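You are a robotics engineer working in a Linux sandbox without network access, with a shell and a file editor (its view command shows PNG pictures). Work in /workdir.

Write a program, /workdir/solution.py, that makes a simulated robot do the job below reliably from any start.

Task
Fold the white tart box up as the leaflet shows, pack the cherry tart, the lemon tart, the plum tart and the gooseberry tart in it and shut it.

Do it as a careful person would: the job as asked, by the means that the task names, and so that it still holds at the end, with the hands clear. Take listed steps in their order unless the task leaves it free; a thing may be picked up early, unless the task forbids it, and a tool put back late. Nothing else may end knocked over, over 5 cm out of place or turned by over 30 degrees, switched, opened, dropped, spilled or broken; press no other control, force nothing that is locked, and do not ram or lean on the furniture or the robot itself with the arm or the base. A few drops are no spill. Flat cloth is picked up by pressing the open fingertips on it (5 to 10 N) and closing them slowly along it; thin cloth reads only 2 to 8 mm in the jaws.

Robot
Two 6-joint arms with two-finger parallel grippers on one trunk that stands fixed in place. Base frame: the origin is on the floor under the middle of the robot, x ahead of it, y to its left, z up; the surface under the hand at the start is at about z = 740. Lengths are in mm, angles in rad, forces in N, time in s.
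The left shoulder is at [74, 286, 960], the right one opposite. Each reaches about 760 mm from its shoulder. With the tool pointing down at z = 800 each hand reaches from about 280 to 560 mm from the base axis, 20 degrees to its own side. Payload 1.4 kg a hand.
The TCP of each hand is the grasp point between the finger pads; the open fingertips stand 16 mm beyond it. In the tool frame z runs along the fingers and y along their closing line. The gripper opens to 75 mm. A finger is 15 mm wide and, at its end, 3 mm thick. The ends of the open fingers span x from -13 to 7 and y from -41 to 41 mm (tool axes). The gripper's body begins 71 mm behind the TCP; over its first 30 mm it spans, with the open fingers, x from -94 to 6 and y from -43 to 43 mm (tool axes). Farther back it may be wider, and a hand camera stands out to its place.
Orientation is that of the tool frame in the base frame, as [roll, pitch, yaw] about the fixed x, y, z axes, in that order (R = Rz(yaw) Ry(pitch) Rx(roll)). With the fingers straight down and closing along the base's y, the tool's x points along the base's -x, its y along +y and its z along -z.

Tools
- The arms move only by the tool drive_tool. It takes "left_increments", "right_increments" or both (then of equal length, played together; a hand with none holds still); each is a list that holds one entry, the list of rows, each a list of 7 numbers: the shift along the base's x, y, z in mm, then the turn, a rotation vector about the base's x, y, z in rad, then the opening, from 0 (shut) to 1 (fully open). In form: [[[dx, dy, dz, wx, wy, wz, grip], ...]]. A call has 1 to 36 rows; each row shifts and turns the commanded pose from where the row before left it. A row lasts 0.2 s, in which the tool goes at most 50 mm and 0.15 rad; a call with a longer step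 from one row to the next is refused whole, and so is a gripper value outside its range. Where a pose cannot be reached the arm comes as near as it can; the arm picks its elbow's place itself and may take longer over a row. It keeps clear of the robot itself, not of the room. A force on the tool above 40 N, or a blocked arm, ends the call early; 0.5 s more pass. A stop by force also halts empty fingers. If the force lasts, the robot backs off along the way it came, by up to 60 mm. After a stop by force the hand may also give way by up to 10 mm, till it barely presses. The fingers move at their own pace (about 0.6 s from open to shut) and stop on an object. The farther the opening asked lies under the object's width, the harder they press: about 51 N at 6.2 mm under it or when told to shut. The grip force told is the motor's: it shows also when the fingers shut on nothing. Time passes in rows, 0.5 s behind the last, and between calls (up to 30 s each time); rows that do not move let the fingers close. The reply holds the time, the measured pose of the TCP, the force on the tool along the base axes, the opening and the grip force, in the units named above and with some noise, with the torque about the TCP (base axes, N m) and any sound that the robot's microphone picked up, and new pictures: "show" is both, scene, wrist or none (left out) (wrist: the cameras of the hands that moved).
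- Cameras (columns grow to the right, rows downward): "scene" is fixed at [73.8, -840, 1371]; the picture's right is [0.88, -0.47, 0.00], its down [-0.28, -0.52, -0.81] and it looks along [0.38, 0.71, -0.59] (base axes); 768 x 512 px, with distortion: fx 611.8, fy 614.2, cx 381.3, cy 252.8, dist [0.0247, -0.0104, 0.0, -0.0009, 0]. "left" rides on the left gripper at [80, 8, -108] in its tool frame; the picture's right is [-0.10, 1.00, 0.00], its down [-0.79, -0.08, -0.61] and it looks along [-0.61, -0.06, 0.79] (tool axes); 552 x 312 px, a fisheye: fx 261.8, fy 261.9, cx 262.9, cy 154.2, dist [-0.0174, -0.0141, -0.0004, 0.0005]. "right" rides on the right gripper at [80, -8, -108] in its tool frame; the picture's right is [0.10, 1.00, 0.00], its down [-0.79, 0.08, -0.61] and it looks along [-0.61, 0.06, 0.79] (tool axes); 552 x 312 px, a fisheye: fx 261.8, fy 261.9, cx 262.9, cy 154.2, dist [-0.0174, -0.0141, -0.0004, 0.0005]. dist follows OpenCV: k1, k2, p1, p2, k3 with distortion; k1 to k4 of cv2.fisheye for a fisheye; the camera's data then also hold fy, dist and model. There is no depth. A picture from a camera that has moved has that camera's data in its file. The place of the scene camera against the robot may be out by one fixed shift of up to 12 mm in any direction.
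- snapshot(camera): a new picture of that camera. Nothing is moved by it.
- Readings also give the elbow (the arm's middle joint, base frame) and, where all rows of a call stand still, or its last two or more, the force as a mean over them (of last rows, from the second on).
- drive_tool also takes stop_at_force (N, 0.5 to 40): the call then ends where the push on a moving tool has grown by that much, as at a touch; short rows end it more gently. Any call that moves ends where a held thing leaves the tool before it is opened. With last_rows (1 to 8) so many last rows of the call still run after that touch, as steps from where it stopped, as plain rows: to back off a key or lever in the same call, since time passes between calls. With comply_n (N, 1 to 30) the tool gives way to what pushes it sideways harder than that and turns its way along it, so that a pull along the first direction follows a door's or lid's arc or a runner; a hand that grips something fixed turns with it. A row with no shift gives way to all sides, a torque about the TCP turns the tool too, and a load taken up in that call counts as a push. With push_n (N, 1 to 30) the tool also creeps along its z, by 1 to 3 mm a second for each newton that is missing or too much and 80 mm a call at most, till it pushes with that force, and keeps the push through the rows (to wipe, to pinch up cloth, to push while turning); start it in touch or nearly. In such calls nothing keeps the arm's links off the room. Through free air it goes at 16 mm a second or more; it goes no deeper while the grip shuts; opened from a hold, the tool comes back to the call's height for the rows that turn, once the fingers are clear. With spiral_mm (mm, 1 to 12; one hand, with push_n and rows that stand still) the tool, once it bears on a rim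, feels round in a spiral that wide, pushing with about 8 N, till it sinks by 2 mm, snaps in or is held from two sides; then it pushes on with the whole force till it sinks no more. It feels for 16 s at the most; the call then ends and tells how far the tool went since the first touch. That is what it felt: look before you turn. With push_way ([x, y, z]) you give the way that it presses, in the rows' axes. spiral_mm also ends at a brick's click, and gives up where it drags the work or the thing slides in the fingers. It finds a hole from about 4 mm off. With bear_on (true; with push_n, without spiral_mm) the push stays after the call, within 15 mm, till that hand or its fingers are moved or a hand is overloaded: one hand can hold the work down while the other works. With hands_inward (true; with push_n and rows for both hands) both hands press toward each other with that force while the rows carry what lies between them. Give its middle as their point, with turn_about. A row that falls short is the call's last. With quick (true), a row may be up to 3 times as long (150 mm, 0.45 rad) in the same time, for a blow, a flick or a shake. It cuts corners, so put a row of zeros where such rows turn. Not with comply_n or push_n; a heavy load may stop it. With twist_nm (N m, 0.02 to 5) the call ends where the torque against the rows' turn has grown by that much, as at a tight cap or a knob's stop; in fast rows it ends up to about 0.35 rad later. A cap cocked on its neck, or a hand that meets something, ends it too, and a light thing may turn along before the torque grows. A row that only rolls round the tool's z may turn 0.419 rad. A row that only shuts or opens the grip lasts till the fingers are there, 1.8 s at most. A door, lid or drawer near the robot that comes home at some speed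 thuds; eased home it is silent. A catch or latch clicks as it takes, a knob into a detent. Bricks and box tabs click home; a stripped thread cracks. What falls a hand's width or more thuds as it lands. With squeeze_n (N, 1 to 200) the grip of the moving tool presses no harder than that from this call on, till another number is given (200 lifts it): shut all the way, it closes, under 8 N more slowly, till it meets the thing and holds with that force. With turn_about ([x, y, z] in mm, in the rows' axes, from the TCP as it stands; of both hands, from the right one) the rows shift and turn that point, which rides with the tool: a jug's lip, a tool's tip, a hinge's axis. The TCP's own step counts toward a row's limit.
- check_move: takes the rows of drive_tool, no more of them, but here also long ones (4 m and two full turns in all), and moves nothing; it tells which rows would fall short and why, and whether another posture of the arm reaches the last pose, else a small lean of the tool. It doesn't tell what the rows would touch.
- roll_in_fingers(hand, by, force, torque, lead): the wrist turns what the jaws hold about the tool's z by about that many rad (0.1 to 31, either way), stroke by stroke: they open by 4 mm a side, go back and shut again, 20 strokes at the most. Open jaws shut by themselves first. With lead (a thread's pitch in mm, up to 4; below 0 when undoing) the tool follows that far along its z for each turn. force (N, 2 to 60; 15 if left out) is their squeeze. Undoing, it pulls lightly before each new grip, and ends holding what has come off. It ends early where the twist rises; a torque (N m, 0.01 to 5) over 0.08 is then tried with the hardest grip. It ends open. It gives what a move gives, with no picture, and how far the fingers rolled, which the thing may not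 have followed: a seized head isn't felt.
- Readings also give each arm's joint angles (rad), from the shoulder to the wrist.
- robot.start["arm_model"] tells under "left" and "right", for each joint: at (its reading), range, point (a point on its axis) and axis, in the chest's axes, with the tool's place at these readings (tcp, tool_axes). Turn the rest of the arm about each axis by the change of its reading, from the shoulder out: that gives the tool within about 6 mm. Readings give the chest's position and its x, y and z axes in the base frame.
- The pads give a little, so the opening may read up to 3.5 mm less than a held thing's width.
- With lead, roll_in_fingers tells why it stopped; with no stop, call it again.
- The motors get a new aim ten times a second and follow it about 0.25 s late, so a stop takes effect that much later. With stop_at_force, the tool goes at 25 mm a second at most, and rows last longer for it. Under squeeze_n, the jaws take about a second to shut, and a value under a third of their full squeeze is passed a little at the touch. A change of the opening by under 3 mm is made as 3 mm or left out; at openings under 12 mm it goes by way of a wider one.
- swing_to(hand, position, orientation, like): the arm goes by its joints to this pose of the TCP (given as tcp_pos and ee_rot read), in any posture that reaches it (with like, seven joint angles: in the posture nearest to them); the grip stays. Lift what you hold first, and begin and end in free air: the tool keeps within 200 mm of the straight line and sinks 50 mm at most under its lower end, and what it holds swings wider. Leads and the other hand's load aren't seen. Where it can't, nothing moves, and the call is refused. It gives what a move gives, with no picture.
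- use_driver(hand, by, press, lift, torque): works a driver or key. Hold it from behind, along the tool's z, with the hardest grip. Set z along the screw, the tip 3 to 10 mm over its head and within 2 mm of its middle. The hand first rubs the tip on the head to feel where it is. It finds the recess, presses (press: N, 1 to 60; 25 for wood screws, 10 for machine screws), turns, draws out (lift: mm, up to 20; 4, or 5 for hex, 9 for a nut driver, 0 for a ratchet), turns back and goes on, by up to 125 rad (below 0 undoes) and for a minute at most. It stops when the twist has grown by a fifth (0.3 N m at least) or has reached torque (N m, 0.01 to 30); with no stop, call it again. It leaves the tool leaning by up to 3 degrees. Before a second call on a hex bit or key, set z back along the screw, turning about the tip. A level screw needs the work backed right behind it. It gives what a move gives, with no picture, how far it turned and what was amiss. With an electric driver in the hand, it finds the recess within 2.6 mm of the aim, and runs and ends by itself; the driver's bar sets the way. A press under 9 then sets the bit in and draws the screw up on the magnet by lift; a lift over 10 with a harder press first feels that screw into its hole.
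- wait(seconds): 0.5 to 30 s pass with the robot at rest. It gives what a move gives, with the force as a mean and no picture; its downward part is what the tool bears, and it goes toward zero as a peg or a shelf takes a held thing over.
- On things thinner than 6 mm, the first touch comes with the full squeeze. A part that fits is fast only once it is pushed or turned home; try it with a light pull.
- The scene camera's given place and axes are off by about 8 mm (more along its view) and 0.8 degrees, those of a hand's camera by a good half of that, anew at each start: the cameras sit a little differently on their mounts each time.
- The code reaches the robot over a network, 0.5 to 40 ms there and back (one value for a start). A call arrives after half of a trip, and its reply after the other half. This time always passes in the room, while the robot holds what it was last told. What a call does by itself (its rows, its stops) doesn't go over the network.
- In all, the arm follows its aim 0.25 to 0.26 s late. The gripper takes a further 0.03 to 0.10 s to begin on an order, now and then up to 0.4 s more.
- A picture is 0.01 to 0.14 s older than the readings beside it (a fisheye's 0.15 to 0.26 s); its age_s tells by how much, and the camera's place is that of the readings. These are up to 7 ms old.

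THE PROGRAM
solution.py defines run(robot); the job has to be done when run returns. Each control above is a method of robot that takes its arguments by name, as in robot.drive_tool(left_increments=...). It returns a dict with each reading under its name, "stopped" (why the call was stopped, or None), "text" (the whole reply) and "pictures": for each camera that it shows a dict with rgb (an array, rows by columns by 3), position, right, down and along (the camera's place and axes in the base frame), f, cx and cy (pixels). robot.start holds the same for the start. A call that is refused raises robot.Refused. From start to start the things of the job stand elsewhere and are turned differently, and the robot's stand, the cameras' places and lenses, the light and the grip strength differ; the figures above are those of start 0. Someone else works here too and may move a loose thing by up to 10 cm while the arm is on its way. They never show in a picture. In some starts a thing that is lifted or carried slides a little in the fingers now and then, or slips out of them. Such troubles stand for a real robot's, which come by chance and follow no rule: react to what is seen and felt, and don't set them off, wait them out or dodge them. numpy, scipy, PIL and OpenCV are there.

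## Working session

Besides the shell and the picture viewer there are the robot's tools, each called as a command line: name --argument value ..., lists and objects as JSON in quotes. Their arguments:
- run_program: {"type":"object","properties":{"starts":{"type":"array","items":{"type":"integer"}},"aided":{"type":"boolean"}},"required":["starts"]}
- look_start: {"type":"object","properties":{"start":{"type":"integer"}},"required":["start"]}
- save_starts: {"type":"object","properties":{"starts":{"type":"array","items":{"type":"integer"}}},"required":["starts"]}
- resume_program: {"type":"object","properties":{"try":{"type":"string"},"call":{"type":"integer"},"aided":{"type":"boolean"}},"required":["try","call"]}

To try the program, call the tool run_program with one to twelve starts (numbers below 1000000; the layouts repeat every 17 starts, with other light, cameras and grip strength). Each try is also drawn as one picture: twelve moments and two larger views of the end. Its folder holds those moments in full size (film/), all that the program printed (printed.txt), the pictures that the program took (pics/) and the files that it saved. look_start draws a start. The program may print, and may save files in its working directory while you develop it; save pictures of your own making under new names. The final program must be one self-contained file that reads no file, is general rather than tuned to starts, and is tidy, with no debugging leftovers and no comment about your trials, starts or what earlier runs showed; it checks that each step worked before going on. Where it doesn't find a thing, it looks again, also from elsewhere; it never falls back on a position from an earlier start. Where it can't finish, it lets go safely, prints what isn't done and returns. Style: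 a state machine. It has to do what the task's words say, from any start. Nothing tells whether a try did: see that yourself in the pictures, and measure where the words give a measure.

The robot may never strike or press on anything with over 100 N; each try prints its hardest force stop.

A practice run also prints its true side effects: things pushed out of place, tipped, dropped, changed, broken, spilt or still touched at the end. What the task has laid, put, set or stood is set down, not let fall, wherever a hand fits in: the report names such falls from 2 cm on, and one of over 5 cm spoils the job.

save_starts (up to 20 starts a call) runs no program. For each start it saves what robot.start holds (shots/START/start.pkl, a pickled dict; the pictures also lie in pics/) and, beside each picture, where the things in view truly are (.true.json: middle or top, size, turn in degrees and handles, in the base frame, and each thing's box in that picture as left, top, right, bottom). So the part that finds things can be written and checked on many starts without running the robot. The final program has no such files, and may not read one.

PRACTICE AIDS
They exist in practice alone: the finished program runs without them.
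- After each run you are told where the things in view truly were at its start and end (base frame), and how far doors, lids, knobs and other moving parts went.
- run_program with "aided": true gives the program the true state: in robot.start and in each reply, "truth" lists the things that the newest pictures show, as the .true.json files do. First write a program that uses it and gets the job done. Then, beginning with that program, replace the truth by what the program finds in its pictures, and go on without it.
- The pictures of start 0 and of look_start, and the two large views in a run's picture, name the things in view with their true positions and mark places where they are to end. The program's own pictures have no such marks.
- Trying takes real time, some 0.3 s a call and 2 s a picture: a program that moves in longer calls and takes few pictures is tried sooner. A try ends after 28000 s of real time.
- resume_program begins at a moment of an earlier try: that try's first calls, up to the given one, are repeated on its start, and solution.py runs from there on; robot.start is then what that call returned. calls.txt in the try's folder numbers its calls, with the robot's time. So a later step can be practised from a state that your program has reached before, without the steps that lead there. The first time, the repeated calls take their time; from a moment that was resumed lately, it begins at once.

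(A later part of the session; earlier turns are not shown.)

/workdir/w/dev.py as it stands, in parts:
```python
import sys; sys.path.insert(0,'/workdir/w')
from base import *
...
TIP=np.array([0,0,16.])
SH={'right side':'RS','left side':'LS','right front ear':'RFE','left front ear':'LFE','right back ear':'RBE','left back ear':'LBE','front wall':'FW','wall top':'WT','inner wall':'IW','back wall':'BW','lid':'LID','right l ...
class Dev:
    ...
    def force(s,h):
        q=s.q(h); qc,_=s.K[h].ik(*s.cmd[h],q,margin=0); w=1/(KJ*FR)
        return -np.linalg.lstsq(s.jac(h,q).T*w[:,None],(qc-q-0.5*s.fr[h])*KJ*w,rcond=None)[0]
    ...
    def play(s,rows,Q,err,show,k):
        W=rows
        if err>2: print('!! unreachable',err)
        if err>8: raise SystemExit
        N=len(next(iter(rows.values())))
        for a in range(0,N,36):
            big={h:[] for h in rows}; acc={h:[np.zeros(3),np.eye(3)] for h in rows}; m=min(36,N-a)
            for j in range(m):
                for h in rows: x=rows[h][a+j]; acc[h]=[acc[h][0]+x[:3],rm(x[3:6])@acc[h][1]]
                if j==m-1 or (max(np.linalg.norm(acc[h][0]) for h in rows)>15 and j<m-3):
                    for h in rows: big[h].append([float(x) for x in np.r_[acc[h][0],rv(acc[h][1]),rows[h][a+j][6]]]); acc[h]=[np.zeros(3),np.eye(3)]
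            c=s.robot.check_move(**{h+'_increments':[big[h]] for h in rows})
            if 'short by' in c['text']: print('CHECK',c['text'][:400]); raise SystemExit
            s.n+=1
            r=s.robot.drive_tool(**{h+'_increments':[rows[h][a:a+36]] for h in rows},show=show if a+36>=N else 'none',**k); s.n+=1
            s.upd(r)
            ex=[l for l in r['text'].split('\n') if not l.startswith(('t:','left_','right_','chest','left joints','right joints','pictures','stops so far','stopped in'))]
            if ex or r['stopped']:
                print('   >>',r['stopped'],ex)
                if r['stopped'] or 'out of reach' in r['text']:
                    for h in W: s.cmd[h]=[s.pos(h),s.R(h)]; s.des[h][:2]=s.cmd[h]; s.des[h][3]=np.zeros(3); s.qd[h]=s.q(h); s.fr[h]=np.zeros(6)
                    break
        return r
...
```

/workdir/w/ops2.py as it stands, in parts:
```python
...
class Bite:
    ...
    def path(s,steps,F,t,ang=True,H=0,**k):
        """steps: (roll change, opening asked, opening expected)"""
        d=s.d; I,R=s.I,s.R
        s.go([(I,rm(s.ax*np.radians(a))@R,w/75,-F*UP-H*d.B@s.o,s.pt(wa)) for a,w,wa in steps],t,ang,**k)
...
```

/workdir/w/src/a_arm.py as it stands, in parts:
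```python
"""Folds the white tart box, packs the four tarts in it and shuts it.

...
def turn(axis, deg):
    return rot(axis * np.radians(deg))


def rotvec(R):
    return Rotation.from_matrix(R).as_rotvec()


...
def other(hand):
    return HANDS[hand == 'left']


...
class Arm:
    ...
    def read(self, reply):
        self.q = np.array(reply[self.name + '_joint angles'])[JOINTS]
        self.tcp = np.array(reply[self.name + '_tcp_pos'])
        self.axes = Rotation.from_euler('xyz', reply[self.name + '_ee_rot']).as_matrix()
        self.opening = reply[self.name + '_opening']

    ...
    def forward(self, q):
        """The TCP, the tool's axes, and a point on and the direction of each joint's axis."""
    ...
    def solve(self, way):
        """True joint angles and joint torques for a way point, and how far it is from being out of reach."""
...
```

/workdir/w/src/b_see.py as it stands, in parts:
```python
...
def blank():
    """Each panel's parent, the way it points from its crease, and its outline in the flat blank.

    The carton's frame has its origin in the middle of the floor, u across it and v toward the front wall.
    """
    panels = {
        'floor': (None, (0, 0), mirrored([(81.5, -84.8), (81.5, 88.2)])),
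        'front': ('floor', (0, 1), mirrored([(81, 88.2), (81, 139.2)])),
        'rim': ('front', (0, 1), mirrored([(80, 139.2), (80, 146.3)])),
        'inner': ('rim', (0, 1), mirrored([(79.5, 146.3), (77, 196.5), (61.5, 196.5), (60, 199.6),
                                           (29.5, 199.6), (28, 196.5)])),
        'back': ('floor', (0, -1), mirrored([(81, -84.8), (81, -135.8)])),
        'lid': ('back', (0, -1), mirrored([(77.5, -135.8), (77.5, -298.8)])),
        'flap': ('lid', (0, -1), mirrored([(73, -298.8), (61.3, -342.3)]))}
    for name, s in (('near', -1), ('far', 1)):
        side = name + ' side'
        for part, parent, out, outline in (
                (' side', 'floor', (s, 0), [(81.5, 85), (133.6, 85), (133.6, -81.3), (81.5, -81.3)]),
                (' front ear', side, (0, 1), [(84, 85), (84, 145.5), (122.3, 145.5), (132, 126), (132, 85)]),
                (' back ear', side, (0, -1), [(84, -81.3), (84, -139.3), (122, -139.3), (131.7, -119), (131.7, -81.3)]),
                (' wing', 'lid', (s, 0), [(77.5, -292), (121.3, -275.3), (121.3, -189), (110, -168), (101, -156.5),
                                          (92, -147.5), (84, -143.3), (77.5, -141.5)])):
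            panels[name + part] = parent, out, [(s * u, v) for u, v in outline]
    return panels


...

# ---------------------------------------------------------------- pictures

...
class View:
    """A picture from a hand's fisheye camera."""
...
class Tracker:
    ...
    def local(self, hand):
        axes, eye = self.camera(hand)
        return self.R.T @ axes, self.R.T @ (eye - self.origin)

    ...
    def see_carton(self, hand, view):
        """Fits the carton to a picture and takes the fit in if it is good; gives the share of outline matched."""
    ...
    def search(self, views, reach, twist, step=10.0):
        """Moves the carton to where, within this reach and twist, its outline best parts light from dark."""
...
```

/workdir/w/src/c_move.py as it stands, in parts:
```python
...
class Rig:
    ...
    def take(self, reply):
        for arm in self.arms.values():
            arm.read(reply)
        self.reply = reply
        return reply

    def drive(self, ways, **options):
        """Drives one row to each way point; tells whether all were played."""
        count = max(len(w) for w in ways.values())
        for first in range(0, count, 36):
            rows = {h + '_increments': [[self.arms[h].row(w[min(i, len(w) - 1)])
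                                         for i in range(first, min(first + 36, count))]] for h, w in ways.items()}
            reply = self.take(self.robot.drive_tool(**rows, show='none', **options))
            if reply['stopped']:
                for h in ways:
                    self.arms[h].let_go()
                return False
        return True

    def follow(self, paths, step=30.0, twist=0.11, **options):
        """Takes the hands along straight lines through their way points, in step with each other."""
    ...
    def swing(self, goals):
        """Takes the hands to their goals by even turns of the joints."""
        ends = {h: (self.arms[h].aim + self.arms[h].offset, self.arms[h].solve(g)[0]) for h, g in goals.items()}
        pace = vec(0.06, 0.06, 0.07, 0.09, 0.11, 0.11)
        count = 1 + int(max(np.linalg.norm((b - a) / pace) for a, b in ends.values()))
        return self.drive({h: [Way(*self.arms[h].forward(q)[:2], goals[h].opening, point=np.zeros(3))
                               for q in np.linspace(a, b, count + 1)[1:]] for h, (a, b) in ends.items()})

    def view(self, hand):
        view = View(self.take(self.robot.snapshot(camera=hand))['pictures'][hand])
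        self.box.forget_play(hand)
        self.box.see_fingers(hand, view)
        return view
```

```bash
cd /workdir/w; cat > build.py <<'E'
import glob
src=''.join(open(f).read() for f in sorted(glob.glob('/workdir/w/src/*.py')))
open('/workdir/w/sol.py','w').write(src)
E
cat > harness.py <<'E'
import sys,os,pickle,time,copy,glob
sys.path.insert(0,'/workdir/w'); exec(open('/workdir/w/build.py').read())
import sol
from sol import *
np.set_printoptions(suppress=True,precision=1,linewidth=220)
SH={'right side':'near side','left side':'far side','right front ear':'near front ear','left front ear':'far front ear','right back ear':'near back ear','left back ear':'far back ear','front wall':'front','wall top':'rim','inner wall':'inner','back wall':'back','lid':'lid','right lid wing':'near wing','left lid wing':'far wing','lid flap':'flap'}
AB={n:''.join(w[0] for w in n.split()).upper() if ' ' in n else n[:2] for n in PANELS}
class Tap:
    def __init__(s,robot,n=0):
        s.robot=robot; s.start=robot.start; s.Refused=robot.Refused; s.n=n; s.T={}; s.fresh=set(); s.f=open('tap.pkl','wb'); s.note('start',{},robot.start)
    def note(s,name,k,r):
        if r.get('truth'): s.fresh=set()
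        for t in r.get('truth') or []:
            n=t['name'].replace('white tart box','').strip() or 'box'; n=SH.get(n,n); s.T[n]=t; s.fresh.add(n)
        pickle.dump((s.n,name,k,dict(r)),s.f); s.f.flush(); s.r=r
        ex=[l for l in r.get('text','').split('\n') if l and not l.startswith(('t:','left_','right_','chest','left joints','right joints','pictures','stops so far','stopped in'))]
        if name=='drive_tool' and (ex or r.get('stopped')): print('  #%d >>'%s.n,r.get('stopped'),' | '.join(ex)[:260])
    def __getattr__(s,name):
        f=getattr(s.robot,name)
        def call(**k):
            s.n+=1; r=f(**k); s.note(name,k,r); return r
        return call
    def true(s,box=None):
        b=s.T.get('box')
        if not b: return ''
        y=(b['yaw'])%360-180; c=np.array(b['centre'][:2])-turn(Z,y)[:2,1]*1.8
        o='true %s y%d%s'%(c.round(0).astype(int).tolist(),y,' tilt%d'%b['tilt'] if b['tilt'] else '')
        if box is not None: o+=' est %s y%.1f'%(box.origin[:2].round(0).astype(int).tolist(),np.degrees(np.arctan2(box.R[1,0],box.R[0,0])))
        for n in list(PANELS)[1:]:
            t=s.T[n]['now'] if n in s.fresh else None; e=box[n] if box is not None else 0
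            if abs(t or 0)>2 or (abs(e)>2 and (t is not None or box is not None)): o+=' %s=%s'%(AB[n],'?' if t is None else '%.0f'%t)+('/%.0f'%e if box is not None else '')
        return o
    def peek(s,box=None,tag=''):
        s.snapshot(camera='scene'); print('#%d %s'%(s.n,tag),s.true(box))
def save(job,tap):
    holders=[o for o in [job]+list(vars(job).values()) if hasattr(o,'robot')]
    for o in holders: o.robot=None
    pickle.dump(job,open('ck_%d.pkl'%tap.n,'wb'))
    for o in holders: o.robot=tap
def load(run,n,robot):
    job=pickle.load(open(glob.glob('/workdir/runs/%s*/ck_%d.pkl'%(run,n))[0],'rb')); tap=Tap(robot,n)
    for o in [job]+list(vars(job).values()):
        if hasattr(o,'robot'): o.robot=tap
    return job,tap
def calls(run):
    f=open(glob.glob('/workdir/runs/%s*/tap.pkl'%run)[0],'rb')
    while True:
        try: yield pickle.load(f)
        except EOFError: return
def draw(view,last,k=2):
    im=cv2.resize(view.rgb[:,:,::-1],None,fx=k,fy=k,interpolation=cv2.INTER_CUBIC).copy(); e,g=last[:2]
    for p,c,g in zip(e.pixel,e.look,g): cv2.circle(im,tuple(int(x) for x in (p+0.5)*k),2 if g<0.4 else 1,(0,0,255) if g<0.4 else [(0,255,0),(255,0,0),(255,255,0),(255,0,255)][c],-1)
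    return im
E
cat > ../solution.py <<'E'
import sys; sys.path.insert(0,'/workdir/w')
from harness import *
def run(robot):
    tap=Tap(robot); g=Rig(tap); box=g.box; data=[]
    g.swing({'left':Way(vec(400,190,960),ori(-10,0),75),'right':Way(vec(400,-190,960),ori(10,0),75)})
    V={h:g.view(h) for h in HANDS}; t=time.process_time(); box.search(V,160,44); print('search',time.process_time()-t,tap.true(box))
    for h in HANDS: print(h,box.see_carton(h,V[h]),tap.true(box),box.fingers_seen)
    def look(h):
        v=g.view(h); a=g.arms[h]; R,e=box.local(h)
        S=np.diag(np.r_[[0.03]*3,[5]*3,[0.3]*15]**2); y,info,ed,m=v.fit(R,e,0*box.angles,S)
        data.append(dict(h=h,q=a.q,aim=a.aim,lead=a.lead,torque=a.torque,force=a.force,R=rot(y[:3])@R,eye=e+y[3:6],info=info,ok=m[ed.look==0].mean(),n=tap.n,F=g.reply[h+'_force'],truth=tap.T['box'],mount=box.mount[h]))
        if not a.force.any(): s=box.see_carton(h,v); return s
    for h,s in (('left',1),('right',-1)):
        o=other(h); g.swing({o:Way(vec(300,-s*400,960),ori(0,10),75)})
        for u,v,yaw,pitch,roll in ((0,0,0,0,0),(-40,-30,-80,5,0),(40,30,-70,-5,0),(0,0,-20,25,0),(-30,0,-80,0,20),(0,-40*s,-30,10,-20)):
            v-=100*(s<0); R=box.R@ori(s*yaw,pitch,s*roll); pt=vec(7 if pitch>0 else -13 if pitch<0 else -3,-np.sign(s*roll)*39*np.sign(R[2,1]*s*roll)*-1,16)
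            pt[1]=-39*np.sign(R[2,1])*(roll!=0)
            W=lambda z,F=0:Way(box.at(u,v,z),R,75,vec(0,0,-F),pt)
            if g.arms[h].solve(W(3,25))[2]<5: print('skip',h,u,v); continue
            g.swing({h:W(70)}); g.follow({h:[W(70)]}); a=look(h); g.follow({h:[W(12),W(12)]}); b=look(h)
            for F in (6,16,26): g.follow({h:[W(3),W(3,F),W(3,F)] if F==6 else [W(3,F)]*2}); look(h)
            print(h,'%.2f %.2f'%(a,b),'F',g.reply[h+'_force'],'dq',np.degrees(g.arms[h].errors[:6]),g.arms[h].errors[15:])
            g.follow({h:[W(3),W(70)]})
        g.follow({h:[W(150)]})
    print(tap.true(box),box.fingers_seen); pickle.dump(data,open('data.pkl','wb'))
E
cat > dry2.py <<'E'
import sys; sys.path.insert(0,'/workdir/w')
import pickle,os,json,numpy as np
os.chdir('/tmp')
class Fake:
    Refused=Exception
    def __init__(s,n): s.start=pickle.load(open(f'/workdir/shots/{n}/start.pkl','rb')); s.start['truth']=json.load(open(f'/workdir/shots/{n}/pics/000_scene.true.json'))['things']; s.start['stopped']=None; s.start['text']=''
    def __getattr__(s,name): return lambda **k:s.start
sys.path.insert(0,'/workdir'); import solution
solution.run(Fake(14)); print('dry done')
E
python dry2.py 2>&1 | tail -8
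```

```text
right 0.91 0.91 F [0.1, -1.1, -0.6] dq [ 0.6  0.4 -0.1  0.4  1.   1.3] [ 1.5  1.7 -5. ]
right 0.91 0.91 F [0.1, -1.1, -0.6] dq [ 0.6  0.4 -0.1  0.4  1.   1.3] [ 1.5  1.8 -5. ]
right 0.91 0.91 F [0.1, -1.1, -0.6] dq [ 0.6  0.4 -0.1  0.5  1.   1.3] [ 1.5  1.8 -5. ]
right 0.91 0.91 F [0.1, -1.1, -0.6] dq [ 0.6  0.4 -0.1  0.5  1.   1.3] [ 1.5  1.8 -5. ]
right 0.91 0.91 F [0.1, -1.1, -0.6] dq [ 0.6  0.4 -0.1  0.5  1.   1.3] [ 1.5  1.8 -5. ]
right 0.91 0.91 F [0.1, -1.1, -0.6] dq [ 0.6  0.4 -0.2  0.6  1.   1.3] [ 1.5  1.8 -5. ]
true [415, 47] y-10 est [415, 45] y-12.4 {'left': 0, 'right': 3}
dry done
```

run_program --starts '[14,6]' --aided true

```text
start 14: the program crashed; ended at 2 s after 2 calls; force stops 0; side effects: none; picture: runs/042_start14/film.png
truly, at the start (base frame, mm): white tart box middle [415.0, 49.0, 741.0], turned 170.0 degrees; cherry tart middle [439.0, 442.0, 750.0], turned 147.0 degrees; white tart box inside top [414.0, 47.0, 743.0], turned 170.0 degrees; lemon tart middle [543.0, 374.0, 750.0], turned -117.0 degrees; plum tart middle [332.0, -359.0, 750.0], turned -134.0 degrees; gooseberry tart middle [640.0, -308.0, 750.0], turned 64.0 degrees; white tart box right front ear middle [330.0, 179.0, 741.0], turned to -0.0 degrees (shut 90.0, open 0.0); white tart box wall top middle [440.0, 187.0, 741.0], turned to -0.0 degrees (shut 90.0, open 0.0); white tart box front wall middle [435.0, 159.0, 741.0], turned to -0.0 degrees (shut 90.0, open 0.0); white tart box inner wall middle [445.0, 215.0, 741.0], turned to -0.0 degrees (shut 90.0, open 0.0); white tart box right lid wing middle [279.0, -153.0, 741.0], turned to 0.0 degrees (shut 90.0, open 0.0); white tart box right side middle [309.0, 68.0, 741.0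], turned to -0.0 degrees (shut 90.0, open 0.0); white tart box right back ear middle [289.0, -42.0, 741.0], turned to 0.0 degrees (shut 90.0, open 0.0); white tart box lid middle [375.0, -167.0, 741.0], turned to 0.0 degrees (shut 90.0, open 0.0); white tart box back wall middle [394.0, -62.0, 741.0], turned to -0.0 degrees (shut 90.0, open 0.0); white tart box lid flap middle [356.0, -268.0, 741.0], turned to 0.0 degrees (shut 90.0, open 0.0)
truly, at the end (base frame, mm): white tart box middle [415.0, 49.0, 741.0], turned 170.0 degrees; cherry tart middle [439.0, 442.0, 750.0], turned 147.0 degrees; white tart box inside top [414.0, 47.0, 743.0], turned 170.0 degrees; lemon tart middle [543.0, 374.0, 750.0], turned -117.0 degrees; plum tart middle [332.0, -359.0, 750.0], turned -134.0 degrees; gooseberry tart middle [640.0, -308.0, 750.0], turned 64.0 degrees; white tart box wall top middle [440.0, 187.0, 741.0], turned to -0.0 degrees (shut 90.0, open 0.0); white tart box lid middle [375.0, -167.0, 741.0], turned to 0.0 degrees (shut 90.0, open 0.0); white tart box front wall middle [435.0, 159.0, 741.0], turned to -0.0 degrees (shut 90.0, open 0.0); white tart box inner wall middle [445.0, 215.0, 741.0], turned to -0.0 degrees (shut 90.0, open 0.0); white tart box right front ear middle [330.0, 179.0, 741.0], turned to -0.0 degrees (shut 90.0, open 0.0); white tart box left lid wing middle [469.0, -188.0, 741.0], turned to 0.0 degrees (shut 90.0, open 0.0); white tart box lid flap middle [356.0, -268.0, 741.0], turned to 0.0 degrees (shut 90.0, open 0.0); white tart box right lid wing middle [279.0, -153.0, 741.0], turned to 0.0 degrees (shut 90.0, open 0.0); white tart box back wall middle [394.0, -62.0, 741.0], turned to -0.0 degrees (shut 90.0, open 0.0); white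 tart box left front ear middle [540.0, 140.0, 741.0], turned to -0.0 degrees (shut 90.0, open 0.0)
truly, parts that move: white tart box right front ear turns from 90 (shut) to 0 (open) degrees: -0 at the start, -0 to -0 on the way, -0 at the end; white tart box wall top turns from 90 (shut) to 0 (open) degrees: -0 at the start, -0 to -0 on the way, -0 at the end; white tart box front wall turns from 90 (shut) to 0 (open) degrees: -0 at the start, -0 to -0 on the way, -0 at the end; white tart box inner wall turns from 90 (shut) to 0 (open) degrees: -0 at the start, -0 to -0 on the way, -0 at the end; white tart box right lid wing turns from 90 (shut) to 0 (open) degrees: 0 at the start, 0 to 0 on the way, 0 at the end; white tart box right side turns from 90 (shut) to 0 (open) degrees: -0 at the start, -0 to -0 on the way, -0 at the end; white tart box right back ear turns from 90 (shut) to 0 (open) degrees: 0 at the start, 0 to 0 on the way, 0 at the end; white tart box lid turns from 90 (shut) to 0 (open) degrees: 0 at the start, 0 to 0 on the way, 0 at the end
Traceback (most recent call last):
  File "solution.py", line 6, in run
    V={h:g.view(h) for h in HANDS}; t=time.process_time(); box.search(V,160,44); print('search',time.process_time()-t,tap.true(box))
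         ~~~~~~^^^
  File "/workdir/w/sol.py", line 658, in view
    view = View(self.take(self.robot.snapshot(camera=hand))['pictures'][hand])
                ~~~~~~~~~^^^^^^^^^^^^^^^^^^^^^^^^^^^^^^^^^^
  File "/workdir/w/sol.py", line 619, in take
    arm.read(reply)
    ~~~~~~~~^^^^^^^
  File "/workdir/w/sol.py", line 98, in read
    self.q = np.array(reply[self.name + '_joint angles'])[JOINTS]
                      ~~~~~^^^^^^^^^^^^^^^^^^^^^^^^^^^^^
KeyError: 'left_joint angles'

start 6: the program crashed; ended at 3 s after 2 calls; force stops 0; side effects: none; picture: runs/042_start6/film.png
truly, at the start (base frame, mm): white tart box middle [347.0, 43.0, 741.0], turned 174.0 degrees; cherry tart middle [350.0, 306.0, 750.0], turned 8.0 degrees; white tart box inside top [347.0, 41.0, 743.0], turned 174.0 degrees; lemon tart middle [482.0, 314.0, 750.0], turned -10.0 degrees; plum tart middle [283.0, -355.0, 750.0], turned 31.0 degrees; gooseberry tart middle [433.0, -400.0, 750.0], turned -162.0 degrees; white tart box front wall middle [358.0, 155.0, 741.0], turned to -0.0 degrees (shut 90.0, open 0.0); white tart box right front ear middle [252.0, 166.0, 741.0], turned to -0.0 degrees (shut 90.0, open 0.0); white tart box wall top middle [361.0, 183.0, 741.0], turned to -0.0 degrees (shut 90.0, open 0.0); white tart box right side middle [241.0, 54.0, 741.0], turned to -0.0 degrees (shut 90.0, open 0.0); white tart box inner wall middle [364.0, 212.0, 741.0], turned to -0.0 degrees (shut 90.0, open 0.0); white tart box left front ear middle [465.0, 144.0, 741.0], turned to -0.0 degrees (shut 90.0, open 0.0); white tart box lid middle [325.0, -175.0, 741.0], turned to 0.0 degrees (shut 90.0, open 0.0); white tart box left side middle [454.0, 32.0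, 741.0], turned to -0.0 degrees (shut 90.0, open 0.0); white tart box back wall middle [336.0, -69.0, 741.0], turned to -0.0 degrees (shut 90.0, open 0.0); white tart box right lid wing middle [228.0, -169.0, 741.0], turned to 0.0 degrees (shut 90.0, open 0.0)
truly, at the end (base frame, mm): white tart box middle [347.0, 43.0, 741.0], turned 174.0 degrees; cherry tart middle [350.0, 306.0, 750.0], turned 8.0 degrees; white tart box inside top [347.0, 41.0, 743.0], turned 174.0 degrees; lemon tart middle [482.0, 314.0, 750.0], turned -10.0 degrees; plum tart middle [283.0, -355.0, 750.0], turned 31.0 degrees; gooseberry tart middle [433.0, -400.0, 750.0], turned -162.0 degrees; white tart box left lid wing middle [421.0, -188.0, 741.0], turned to 0.0 degrees (shut 90.0, open 0.0); white tart box wall top middle [361.0, 183.0, 741.0], turned to -0.0 degrees (shut 90.0, open 0.0); white tart box inner wall middle [364.0, 212.0, 741.0], turned to -0.0 degrees (shut 90.0, open 0.0); white tart box front wall middle [358.0, 155.0, 741.0], turned to -0.0 degrees (shut 90.0, open 0.0); white tart box lid middle [325.0, -175.0, 741.0], turned to 0.0 degrees (shut 90.0, open 0.0); white tart box left front ear middle [465.0, 144.0, 741.0], turned to -0.0 degrees (shut 90.0, open 0.0); white tart box left back ear middle [442.0, -79.0, 741.0], turned to 0.0 degrees (shut 90.0, open 0.0); white tart box lid flap middle [315.0, -277.0, 741.0], turned to 0.0 degrees (shut 90.0, open 0.0); white tart box back wall middle [336.0, -69.0, 741.0], turned to -0.0 degrees (shut 90.0, open 0.0); white tart box right front ear middle [252.0, 166.0, 741.0], turned to -0.0 degrees (shut 90.0, open 0.0)
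truly, parts that move: white tart box front wall turns from 90 (shut) to 0 (open) degrees: -0 at the start, -0 to -0 on the way, -0 at the end; white tart box right front ear turns from 90 (shut) to 0 (open) degrees: -0 at the start, -0 to -0 on the way, -0 at the end; white tart box wall top turns from 90 (shut) to 0 (open) degrees: -0 at the start, -0 to -0 on the way, -0 at the end; white tart box right side turns from 90 (shut) to 0 (open) degrees: -0 at the start, -0 to -0 on the way, -0 at the end; white tart box inner wall turns from 90 (shut) to 0 (open) degrees: -0 at the start, -0 to -0 on the way, -0 at the end; white tart box left front ear turns from 90 (shut) to 0 (open) degrees: -0 at the start, -0 to -0 on the way, -0 at the end; white tart box lid turns from 90 (shut) to 0 (open) degrees: 0 at the start, 0 to 0 on the way, 0 at the end; white tart box left side turns from 90 (shut) to 0 (open) degrees: -0 at the start, -0 to -0 on the way, -0 at the end
Traceback (most recent call last):
  File "solution.py", line 6, in run
    V={h:g.view(h) for h in HANDS}; t=time.process_time(); box.search(V,160,44); print('search',time.process_time()-t,tap.true(box))
         ~~~~~~^^^
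  File "/workdir/w/sol.py", line 658, in view
    view = View(self.take(self.robot.snapshot(camera=hand))['pictures'][hand])
                ~~~~~~~~~^^^^^^^^^^^^^^^^^^^^^^^^^^^^^^^^^^
  File "/workdir/w/sol.py", line 619, in take
    arm.read(reply)
    ~~~~~~~~^^^^^^^
  File "/workdir/w/sol.py", line 98, in read
    self.q = np.array(reply[self.name + '_joint angles'])[JOINTS]
                      ~~~~~^^^^^^^^^^^^^^^^^^^^^^^^^^^^^
KeyError: 'left_joint angles'
```

```bash
cd /workdir/w; python - <<'E'
s=open('src/c_move.py').read()
s=s.replace("View(self.take(self.robot.snapshot(camera=hand))['pictures'][hand])","View(self.robot.snapshot(camera=hand)['pictures'][hand])")
open('src/c_move.py','w').write(s)
E
cat > dry2.py <<'E'
import sys; sys.path.insert(0,'/workdir/w')
import pickle,os,json,numpy as np
os.chdir('/tmp')
class Fake:
    Refused=Exception
    def __init__(s,n): s.start=pickle.load(open(f'/workdir/shots/{n}/start.pkl','rb')); s.start['truth']=json.load(open(f'/workdir/shots/{n}/pics/000_scene.true.json'))['things']; s.start['stopped']=None; s.start['text']=''
    def snapshot(s,camera): return {k:s.start[k] for k in ('pictures','truth')}
    def __getattr__(s,name): return lambda **k:s.start
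sys.path.insert(0,'/workdir'); import solution
solution.run(Fake(14)); print('dry done')
E
python dry2.py 2>&1 | tail -2; python - <<'E'
from harness import *
for n,name,k,r in calls('042_start14'): print(n,name,list(r), r.get('t'))
E
```

```text
true [415, 47] y-10 est [415, 45] y-12.4 {'left': 0, 'right': 3}
dry done
0 start ['stopped', 'text', 't', 'left_tcp_pos', 'left_ee_rot', 'left_force', 'left_torque', 'left_opening', 'left_grip_force', 'left_joint angles', 'left_elbow', 'right_tcp_pos', 'right_ee_rot', 'right_force', 'right_torque', 'right_opening', 'right_grip_force', 'right_joint angles', 'right_elbow', 'chest position', 'chest axes', 'truth', 'pictures', 'arm_model'] 0.0
1 drive_tool ['stopped', 'text', 't', 'left_tcp_pos', 'left_ee_rot', 'left_force', 'left_torque', 'left_opening', 'left_grip_force', 'left_joint angles', 'left_elbow', 'right_tcp_pos', 'right_ee_rot', 'right_force', 'right_torque', 'right_opening', 'right_grip_force', 'right_joint angles', 'right_elbow', "left joints allow a turn about the tool's z of", "right joints allow a turn about the tool's z of", 'chest position', 'chest axes', 'truth', 'pictures'] 2.4
2 snapshot ['stopped', 'text', 'taken', 'truth', 'pictures'] None
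```

run_program --starts '[14]' --aided true

```text
start 14: the program ran to its end; ended at 181 s after 151 calls; force stops 0; side effects: none; picture: runs/043_start14/film.png
truly, at the start (base frame, mm): white tart box middle [415.0, 49.0, 741.0], turned 170.0 degrees; cherry tart middle [439.0, 442.0, 750.0], turned 147.0 degrees; white tart box inside top [414.0, 47.0, 743.0], turned 170.0 degrees; lemon tart middle [543.0, 374.0, 750.0], turned -117.0 degrees; plum tart middle [332.0, -359.0, 750.0], turned -134.0 degrees; gooseberry tart middle [640.0, -308.0, 750.0], turned 64.0 degrees; white tart box right front ear middle [330.0, 179.0, 741.0], turned to -0.0 degrees (shut 90.0, open 0.0); white tart box wall top middle [440.0, 187.0, 741.0], turned to -0.0 degrees (shut 90.0, open 0.0); white tart box front wall middle [435.0, 159.0, 741.0], turned to -0.0 degrees (shut 90.0, open 0.0); white tart box inner wall middle [445.0, 215.0, 741.0], turned to -0.0 degrees (shut 90.0, open 0.0); white tart box right lid wing middle [279.0, -153.0, 741.0], turned to 0.0 degrees (shut 90.0, open 0.0); white tart box right side middle [309.0, 68.0, 741.0], turned to -0.0 degrees (shut 90.0, open 0.0); white tart box right back ear middle [289.0, -42.0, 741.0], turned to 0.0 degrees (shut 90.0, open 0.0); white tart box lid middle [375.0, -167.0, 741.0], turned to 0.0 degrees (shut 90.0, open 0.0); white tart box back wall middle [394.0, -62.0, 741.0], turned to -0.0 degrees (shut 90.0, open 0.0); white tart box lid flap middle [356.0, -268.0, 741.0], turned to 0.0 degrees (shut 90.0, open 0.0)
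truly, at the end (base frame, mm): white tart box middle [415.0, 49.0, 742.0], turned 170.0 degrees; cherry tart middle [439.0, 442.0, 750.0], turned 147.0 degrees; white tart box inside top [414.0, 47.0, 743.0], turned 170.0 degrees; lemon tart middle [543.0, 374.0, 750.0], turned -117.0 degrees; plum tart middle [332.0, -359.0, 750.0], turned -134.0 degrees; gooseberry tart middle [640.0, -308.0, 750.0], turned 64.0 degrees; white tart box back wall middle [394.0, -62.0, 742.0], turned to 0.0 degrees (shut 90.0, open 0.0); white tart box right side middle [309.0, 68.0, 742.0], turned to 0.0 degrees (shut 90.0, open 0.0); white tart box right back ear middle [289.0, -42.0, 742.0], turned to 0.0 degrees (shut 90.0, open 0.0); white tart box left side middle [520.0, 29.0, 742.0], turned to 0.0 degrees (shut 90.0, open 0.0); white tart box left back ear middle [500.0, -81.0, 742.0], turned to 0.0 degrees (shut 90.0, open 0.0); white tart box front wall middle [435.0, 159.0, 742.0], turned to 0.0 degrees (shut 90.0, open 0.0); white tart box right front ear middle [330.0, 179.0, 742.0], turned to -0.0 degrees (shut 90.0, open 0.0); white tart box wall top middle [440.0, 187.0, 742.0], turned to -0.0 degrees (shut 90.0, open 0.0); white tart box lid middle [375.0, -167.0, 742.0], turned to -0.0 degrees (shut 90.0, open 0.0); white tart box left front ear middle [540.0, 140.0, 742.0], turned to -0.0 degrees (shut 90.0, open 0.0)
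truly, parts that move: white tart box right front ear turns from 90 (shut) to 0 (open) degrees: -0 at the start, -0 to -0 on the way, -0 at the end; white tart box wall top turns from 90 (shut) to 0 (open) degrees: -0 at the start, -0 to -0 on the way, -0 at the end; white tart box front wall turns from 90 (shut) to 0 (open) degrees: -0 at the start, -0 to -0 on the way, 0 at the end; white tart box inner wall turns from 90 (shut) to 0 (open) degrees: -0 at the start, -0 to -0 on the way, -0 at the end; white tart box right lid wing turns from 90 (shut) to 0 (open) degrees: 0 at the start, 0 to 0.1 on the way, 0.1 at the end; white tart box right side turns from 90 (shut) to 0 (open) degrees: -0 at the start, -0 to -0 on the way, 0 at the end; white tart box right back ear turns from 90 (shut) to 0 (open) degrees: 0 at the start, 0 to 0 on the way, 0 at the end; white tart box lid turns from 90 (shut) to 0 (open) degrees: 0 at the start, 0 to 0.1 on the way, -0 at the end
search 0.48229515 true [415, 47] y-10 est [410, 40] y-12.0
left 0.8805063769804032 true [415, 47] y-10 est [412, 43] y-13.6 {'left': 0, 'right': 0}
right 0.9398773594906455 true [415, 47] y-10 est [415, 42] y-12.5 {'left': 0, 'right': 0}
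left 0.94 0.93 F [0.9, -0.2, 24.3] dq [ 0.3  0.3 -0.1 -0.6  0.3  2.6] [ 2.6 -0.1  4.4]
left 0.75 0.74 F [-0.5, -0.2, 26.2] dq [ 0.8  0.2 -0.1 -0.6  0.9  3.6] [1.3 1.4 4.2]
left 0.85 0.80 F [-0.4, -0.9, 26.3] dq [ 1.  -0.   0.3 -0.9  1.   4.1] [1.1 1.9 4.3]
left 0.88 0.86 F [-0.7, 0.4, 25.4] dq [ 0.9  0.1  0.1 -0.7  1.   3.9] [0.9 1.7 4.5]
left 0.93 0.90 F [-0.4, 0.1, 26.7] dq [ 0.9  0.2 -0.  -0.4  1.   4. ] [1.2 1.8 4.8]
left 0.84 0.77 F [0.9, 0.3, 25.9] dq [ 0.9  0.1 -0.  -0.4  1.1  4. ] [1.2 1.7 4.8]
right 0.91 0.89 F [0.0, 0.2, 25.8] dq [-0.7 -0.4  1.4  0.5  0.8 -0.4] [ 2.4  0.4 -4.2]
right 0.95 0.89 F [1.0, -1.4, 26.3] dq [-0.3 -0.5  1.2  0.3  1.2 -0.3] [ 0.7  0.  -4.8]
right 0.90 0.92 F [0.1, 1.5, 26.4] dq [-0.2 -0.   0.6  0.3  1.  -0.5] [ 0.7  0.6 -4.9]
right 0.94 0.94 F [-0.5, -1.3, 25.8] dq [-0.3 -0.1  0.6  0.4  1.  -0.7] [ 0.5  0.9 -4.6]
right 0.93 0.93 F [-0.9, 1.7, 26.9] dq [-0.3 -0.1  0.5  0.5  0.9 -0.7] [ 0.5  0.9 -4.5]
right 0.91 0.94 F [0.1, -0.1, 26.5] dq [-0.3 -0.1  0.5  0.5  1.  -0.8] [ 0.5  1.  -4.5]
true [415, 47] y-10 est [412, 41] y-11.1 {'left': 3, 'right': 3}
```

```bash
cd /workdir/w; cat > t7.py <<'E'
from harness import *
from scipy.optimize import least_squares
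D=pickle.load(open(glob.glob('/workdir/runs/%s*/data.pkl'%sys.argv[1])[0],'rb')); st=next(calls(sys.argv[1]))[3]
for h in HANDS:
    a=Arm(h,st); Dh=[d for d in D if d['h']==h and d['ok']>0.6]; print(h,len(Dh))
    def model(x,d):
        q=d['q']+x[:6]-x[12:18]*d['torque']/SERVO; p,R=a.forward(q)[:2]; B=turn(Z,x[18]); o=vec(x[19],x[20],740)
        return B.T@R@rot(x[6:9])@d['mount'][0],B.T@(p+R@(d['mount'][1]+x[9:12])-o),R,p
    def res(x,full=False):
        o=[]
        for d in Dh:
            R,e,_,_=model(x,d); w=rotvec(d['R']@R.T); t=d['eye']-e; tip=np.cross(w,d['R']@vec(0,20,145))+t
            o.append(np.r_[np.degrees(w)/0.25,tip/1.0])
        return np.array(o) if full else np.r_[np.ravel(o),x[:6]/0.04,x[6:9]/0.01,x[9:12]/4,x[12:18]/1,(x[18]+10.2)/0.3,(x[19]-414.7)/0.5,(x[20]-47.2)/0.5]
    f=least_squares(res,np.r_[np.zeros(18),-10,415,47],loss='soft_l1'); x=f.x
    print('dq',np.degrees(x[:6]),'m',np.degrees(x[6:9]),x[9:12],'flex',np.round(x[12:18]*100),x[18:]); r=res(x,True); print(r.std(0)*[.25,.25,.25,1,1,1])
    for d,e in zip(Dh,r):
        _,_,R,p=model(x,d); C=np.array([[xx,yy,16] for xx in(-13,7) for yy in(-39,39)]); 
        Rt=d['R']@(rot(x[6:9])@d['mount'][0]).T; pt=d['eye']-Rt@(d['mount'][1]+x[9:12])
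        if int(sys.argv[2]): print(d['n'],'F%2.0f'%-d['force'][2],'%.2f'%d['ok'],e*[.25,.25,.25,1,1,1],'tip',(pt+Rt@TIP),'low %.1f'%(pt+C@Rt.T)[:,2].min(),'q-aim',np.round((d['q']-d['aim'])*1000),'Fz %.1f'%d['F'][2])
E
python t7.py 043 1
```

```text
left 30
dq [-0.  -0.7  1.1 -0.3  1.2  3.4] m [ 0.2 -0.1 -0.2] [-1.3  1.3  7.7] flex [ 0.  4. 13.  6.  7.  8.] [-10.2 414.7  47.2]
[0.1 0.2 0.2 0.8 0.9 0.9]
7 F-0 0.94 [-0.1 -0.2  0.2 -0.3  0.1  0.1] tip [-6.7  0.  77.8] low 77.6 q-aim [-1. -4.  0.  2. -5.  1.] Fz -0.9
9 F-0 0.90 [-0.1 -0.1  0.4  0.1 -0.3 -0.5] tip [-3.6 -3.5 22. ] low 21.8 q-aim [ 2. -6.  2.  3. -2. -2.] Fz 0.3
11 F 6 0.91 [-0.1  0.   0.4  0.3 -0.8 -0.5] tip [-6.7 -0.9  4.6] low 4.0 q-aim [ 1.  5.  1. -2.  1. -2.] Fz 7.9
13 F16 0.90 [-0.1 -0.   0.4  0.5  0.1 -0.7] tip [-6.7 -0.9  4.4] low 4.0 q-aim [ 0.  7.  5. -6. -4. -4.] Fz 16.6
15 F26 0.90 [-0.   0.   0.4 -0.1  0.5 -0.9] tip [-6.6 -0.9  4.4] low 4.0 q-aim [ 0. 10.  5. -8. -4. -4.] Fz 24.3
19 F-0 0.75 [-0.  -0.1  0.3  0.2  1.3  0.6] tip [-43.6 -34.7  71.8] low 71.2 q-aim [ 4. 11. -7. -1.  2.  2.] Fz -0.5
21 F-0 0.76 [-0.1 -0.2  0.1  0.2 -0.5  0.5] tip [-39.3 -36.9  16.2] low 15.3 q-aim [ 3.  3. -7.  4.  3.  2.] Fz 1.2
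23 F 6 0.84 [ 0.2  0.  -0.  -0.5 -0.   0. ] tip [-40.7 -34.1   5.7] low 5.1 q-aim [ 1.  5. -5.  5. -0.  2.] Fz 7.5
25 F16 0.87 [ 0.1  0.   0.  -1.2 -0.3 -0. ] tip [-40.7 -34.    5.6] low 5.0 q-aim [ 1.  7. -0.  0.  2.  1.] Fz 18.2
27 F26 0.88 [ 0.  -0.1  0.   0.1 -0.   0.7] tip [-40.7 -34.    5.5] low 4.9 q-aim [ 3.  9.  6. -2. -0.  3.] Fz 26.2
31 F-0 0.86 [-0.2 -0.1  0.1  0.1 -2.2 -0.2] tip [36.  41.2 74.9] low 73.7 q-aim [-1.  0. -6.  4. -2. -6.] Fz -0.2
33 F-0 0.81 [-0.3 -0.1 -0.1 -0.  -1.8  0.1] tip [36.  45.  17.5] low 16.1 q-aim [ 0. -5.  6. -8.  4.  1.] Fz 0.7
35 F 6 0.87 [-0.  -0.1 -0.2  0.1 -0.8 -0.5] tip [34.4 46.3  5.6] low 4.2 q-aim [-1.  1.  7. -8. -1.  7.] Fz 6.2
37 F16 0.86 [ 0.2  0.1 -0.1 -0.9  0.  -0.9] tip [34.5 46.3  5.3] low 4.0 q-aim [ -0.   4.   7. -12.  -2.   7.] Fz 17.2
39 F26 0.85 [-0.1 -0.3 -0.2  0.8 -1.5  0.5] tip [34.4 46.3  5.3] low 3.9 q-aim [ -0.   8.  14. -11.  -0.   9.] Fz 26.3
43 F-0 0.85 [ 0.1 -0.  -0.  -0.1  0.2 -0. ] tip [ 2.1  2.3 72.7] low 69.3 q-aim [ 3.  3. -2.  4.  0.  2.] Fz -0.1
45 F-0 0.86 [ 0.1 -0.1  0.1  1.2 -0.3  0.8] tip [ 3.3 -2.4 17.9] low 14.9 q-aim [ 3.  0. -5. 10.  2.  4.] Fz -0.3
47 F 6 0.87 [ 0.2  0.1  0.2  0.5  0.4 -0.4] tip [-0.1 -1.7  6.5] low 3.3 q-aim [ 6.  1. -2. 14.  5.  4.] Fz 6.7
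49 F16 0.86 [ 0.4  0.3  0.2 -1.5  0.4 -1.3] tip [-0.1 -1.7  6.2] low 3.0 q-aim [ 4.  3.  1. 12.  4.  3.] Fz 20.8
51 F26 0.88 [-0.  -0.6  0.1  2.3 -1.6  3.8] tip [-0.1 -1.7  6.1] low 2.9 q-aim [ 4. 13. 10. 19.  4.  3.] Fz 25.4
55 F-0 0.91 [-0.1  0.4  0.2  0.4  1.5  0.7] tip [ 3.2 11.2 84.7] low 71.7 q-aim [ 2.  3. -5. -1.  1. -1.] Fz 0.6
57 F-0 0.89 [-0.1  0.4 -0.   0.8  0.3 -0. ] tip [ 7.2  8.8 28.9] low 15.7 q-aim [  0.   2. -12.   5.  -5.  -3.] Fz -0.7
59 F 6 0.94 [ 0.   0.5 -0.2  0.1  0.3  0.1] tip [ 4.7 11.3 18.5] low 5.3 q-aim [ 0.  7. -7.  5. -2.  2.] Fz 7.5
61 F16 0.95 [ 0.2  0.5 -0.1 -0.4  1.9 -0.9] tip [ 4.5 11.2 18.4] low 5.1 q-aim [ 2.  7. -4.  3. -7.  4.] Fz 19.2
63 F26 0.94 [ 0.   0.3 -0.1  0.8 -0.1  0.6] tip [ 4.4 11.3 18.4] low 5.1 q-aim [ 0.  9.  5.  3. -9.  4.] Fz 26.7
67 F-0 0.84 [ 0.2 -0.1 -0.4 -2.  -0.3 -0.4] tip [-14.6 -73.   87.2] low 73.3 q-aim [ 0.  1. -9.  5.  5.  2.] Fz 0.4
69 F-0 0.77 [ 0.  -0.2 -0.3 -0.7  0.1  0.4] tip [-12.3 -73.7  31.2] low 16.9 q-aim [  3.   1. -10.   6.   6.   2.] Fz -0.4
71 F 6 0.74 [ 0.1 -0.1 -0.2  0.1  0.7 -0. ] tip [-16.1 -72.3  19. ] low 4.7 q-aim [3. 1. 4. 2. 3. 2.] Fz 6.9
73 F16 0.70 [-0.   0.1 -0.2 -1.2  0.7 -0.2] tip [-16.1 -72.3  18.7] low 4.4 q-aim [3. 4. 5. 0. 9. 0.] Fz 16.6
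75 F26 0.71 [-0.  -0.1 -0.2 -0.5  0.6  0.7] tip [-16.  -72.1  18.6] low 4.3 q-aim [ 3.  8.  9.  0. 10.  0.] Fz 25.9
right 30
dq [ 0.1  0.5 -0.5  1.3  1.1 -1. ] m [-0.  -0.2 -0.1] [-1.4  1.7 -4. ] flex [-0.  5. 11.  6.  8. 14.] [-10.9 411.7  46.7]
[0.2 0.2 0.2 0.8 1.1 0.8]
81 F-0 0.90 [ 0.1 -0.1 -0.3 -0.8  1.2  0. ] tip [  -1.3 -107.    63.3] low 63.2 q-aim [ 2. -2.  5. -9. -1.  1.] Fz 0.5
83 F-0 0.89 [-0.   0.  -0.3 -0.1  0.2 -0.1] tip [  -5.9 -100.5   12.4] low 12.2 q-aim [ 1. -7.  8. -7. -2.  6.] Fz 0.5
85 F 6 0.94 [ 0.1 -0.  -0.4  0.7  0.1  0.2] tip [  -6.8 -101.1    2.4] low 2.3 q-aim [ 2.  0. 10. -5.  5.  7.] Fz 8.1
87 F16 0.94 [ 0.1  0.1 -0.4 -0.  -0.1 -0. ] tip [  -6.9 -101.2    2.2] low 2.1 q-aim [ 3.  3. 10. -7. 11.  8.] Fz 16.4
89 F26 0.94 [ 0.1 -0.1 -0.4  0.5  0.5  0.4] tip [  -6.8 -101.2    2.3] low 2.1 q-aim [ 2.  5. 15. -9. 11.  8.] Fz 25.8
93 F-0 0.95 [-0.2  0.2 -0.   0.8 -0.9 -0.3] tip [ -41.2 -123.7   70.3] low 69.7 q-aim [-0.  3.  3. -6. -2.  4.] Fz 0.2
95 F-0 0.92 [ 0.1  0.1  0.2 -0.4  0.3  1. ] tip [ -38.8 -125.8   13.5] low 12.8 q-aim [-3.  0. -1.  2.  2. -4.] Fz 1.0
97 F 6 0.95 [ 0.1  0.1  0.2  0.2 -0.6  0.6] tip [ -38.  -128.3    3.3] low 2.6 q-aim [-3.  0.  2.  2. -0. -2.] Fz 8.3
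99 F16 0.94 [-0.   0.  -0.1  0.8 -1.7  0.5] tip [ -38.1 -128.2    3.2] low 2.6 q-aim [ 0.  2.  4. -1. -2. -4.] Fz 17.9
101 F26 0.95 [-0.1  0.   0.1  0.8 -1.9  0.2] tip [ -38.1 -128.3    3.2] low 2.5 q-aim [ 0.  3.  7. -3. -4. -2.] Fz 26.3
105 F-0 0.89 [ 0.3 -0.2 -0.  -0.3  3.   0.2] tip [ 33.4 -83.9  69.5] low 68.3 q-aim [-0. -1.  0. -3. -3.  3.] Fz 0.5
107 F-0 0.93 [ 0.2 -0.2  0.  -0.2  2.5 -0.1] tip [ 34.2 -86.2  14.4] low 13.2 q-aim [ -2. -10.  14.  -7.  -2.   4.] Fz 0.1
109 F 6 0.94 [-0.1  0.  -0.1  0.7  1.  -0.5] tip [ 32.6 -88.3   2.7] low 1.1 q-aim [ 0. -0. 15. -5. -3. 11.] Fz 6.0
111 F16 0.94 [-0.  -0.1 -0.   0.   0.8 -0.6] tip [ 32.5 -88.4   2.7] low 1.2 q-aim [ 0.  6.  9. -3. -3. 12.] Fz 16.4
113 F26 0.94 [-0.1  0.  -0.1  0.6  0.3 -0.4] tip [ 32.5 -88.3   2.5] low 1.0 q-aim [  2.   6.  18. -12.  -3.  12.] Fz 26.4
117 F-0 0.95 [-0.   0.1  0.1 -0.7  0.4 -1.2] tip [   3.  -103.    70.7] low 67.3 q-aim [ 2. -2. 10. -3. -1.  1.] Fz 0.0
119 F-0 0.94 [-0.4  0.2 -0.  -0.1 -0.9 -0. ] tip [   2.1 -100.6   16.2] low 13.1 q-aim [ 3. -8.  6.  3. -2.  4.] Fz 0.8
121 F 6 0.91 [-0.3  0.  -0.   0.8 -0.8  0. ] tip [   1.  -101.1    5. ] low 2.0 q-aim [ 3. -5. 12.  7. -3.  3.] Fz 8.2
123 F16 0.91 [-0.5  0.1 -0.1  0.1 -1.8 -0.5] tip [   1.  -101.1    4.7] low 1.7 q-aim [ 3. -2. 14.  6. -6.  4.] Fz 18.0
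125 F26 0.91 [ 0.1 -0.5 -0.1  2.2  0.7  4. ] tip [   1.  -101.1    4.5] low 1.4 q-aim [ 3. 11. 17. 15. -7.  4.] Fz 25.8
129 F-0 0.92 [ 0.2  0.4 -0.1  1.1 -0.3 -0.3] tip [   3.1 -110.2   83.1] low 70.3 q-aim [ 1. -3.  2.  0. -3.  3.] Fz -0.1
131 F-0 0.92 [-0.   0.4  0.1 -0.2  0.7 -0.2] tip [   3.6 -112.    24.4] low 11.2 q-aim [ 0. -2.  7. -5. -3.  3.] Fz 0.7
133 F 6 0.94 [-0.   0.3  0.1 -0.4  0.5 -0.3] tip [   2.9 -113.    16.3] low 3.0 q-aim [ 2. -4. 10. -1. -6.  3.] Fz 7.7
135 F16 0.94 [-0.1  0.2 -0.   0.4 -0.5 -0.1] tip [   2.8 -112.9   16.1] low 2.9 q-aim [  4.  -1.  12.  -3. -13.   5.] Fz 17.8
137 F26 0.93 [-0.1  0.3 -0.   0.3 -0.5  0.2] tip [   2.7 -112.8   16. ] low 2.8 q-aim [  4.   3.  13.  -3. -16.   7.] Fz 26.9
141 F-0 0.90 [-0.1 -0.3  0.3 -1.8  1.7  0.3] tip [-13.  -29.   84.1] low 70.3 q-aim [-2. -2.  2.  1.  6.  3.] Fz -0.5
143 F-0 0.92 [-0.1 -0.3  0.2 -1.   1.3  0.3] tip [-15.3 -28.6  25.5] low 11.4 q-aim [-0. -6. 11. -3.  3.  2.] Fz -0.1
145 F 6 0.93 [-0.2 -0.3  0.1 -0.9  0.8  0.4] tip [-15.9 -29.2  16.5] low 2.4 q-aim [-0. -3. 11.  1.  4. -2.] Fz 5.5
147 F16 0.95 [-0.2 -0.1 -0.1  0.2 -1.  -0.1] tip [-15.9 -29.3  16.2] low 2.1 q-aim [ 5. -1. 14. -1.  9. -3.] Fz 18.3
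149 F26 0.95 [-0.3 -0.1  0.  -1.2 -0.7 -0.3] tip [-15.9 -29.4  16.1] low 2.0 q-aim [ 2.  4. 12.  3. 10. -5.] Fz 26.5
```

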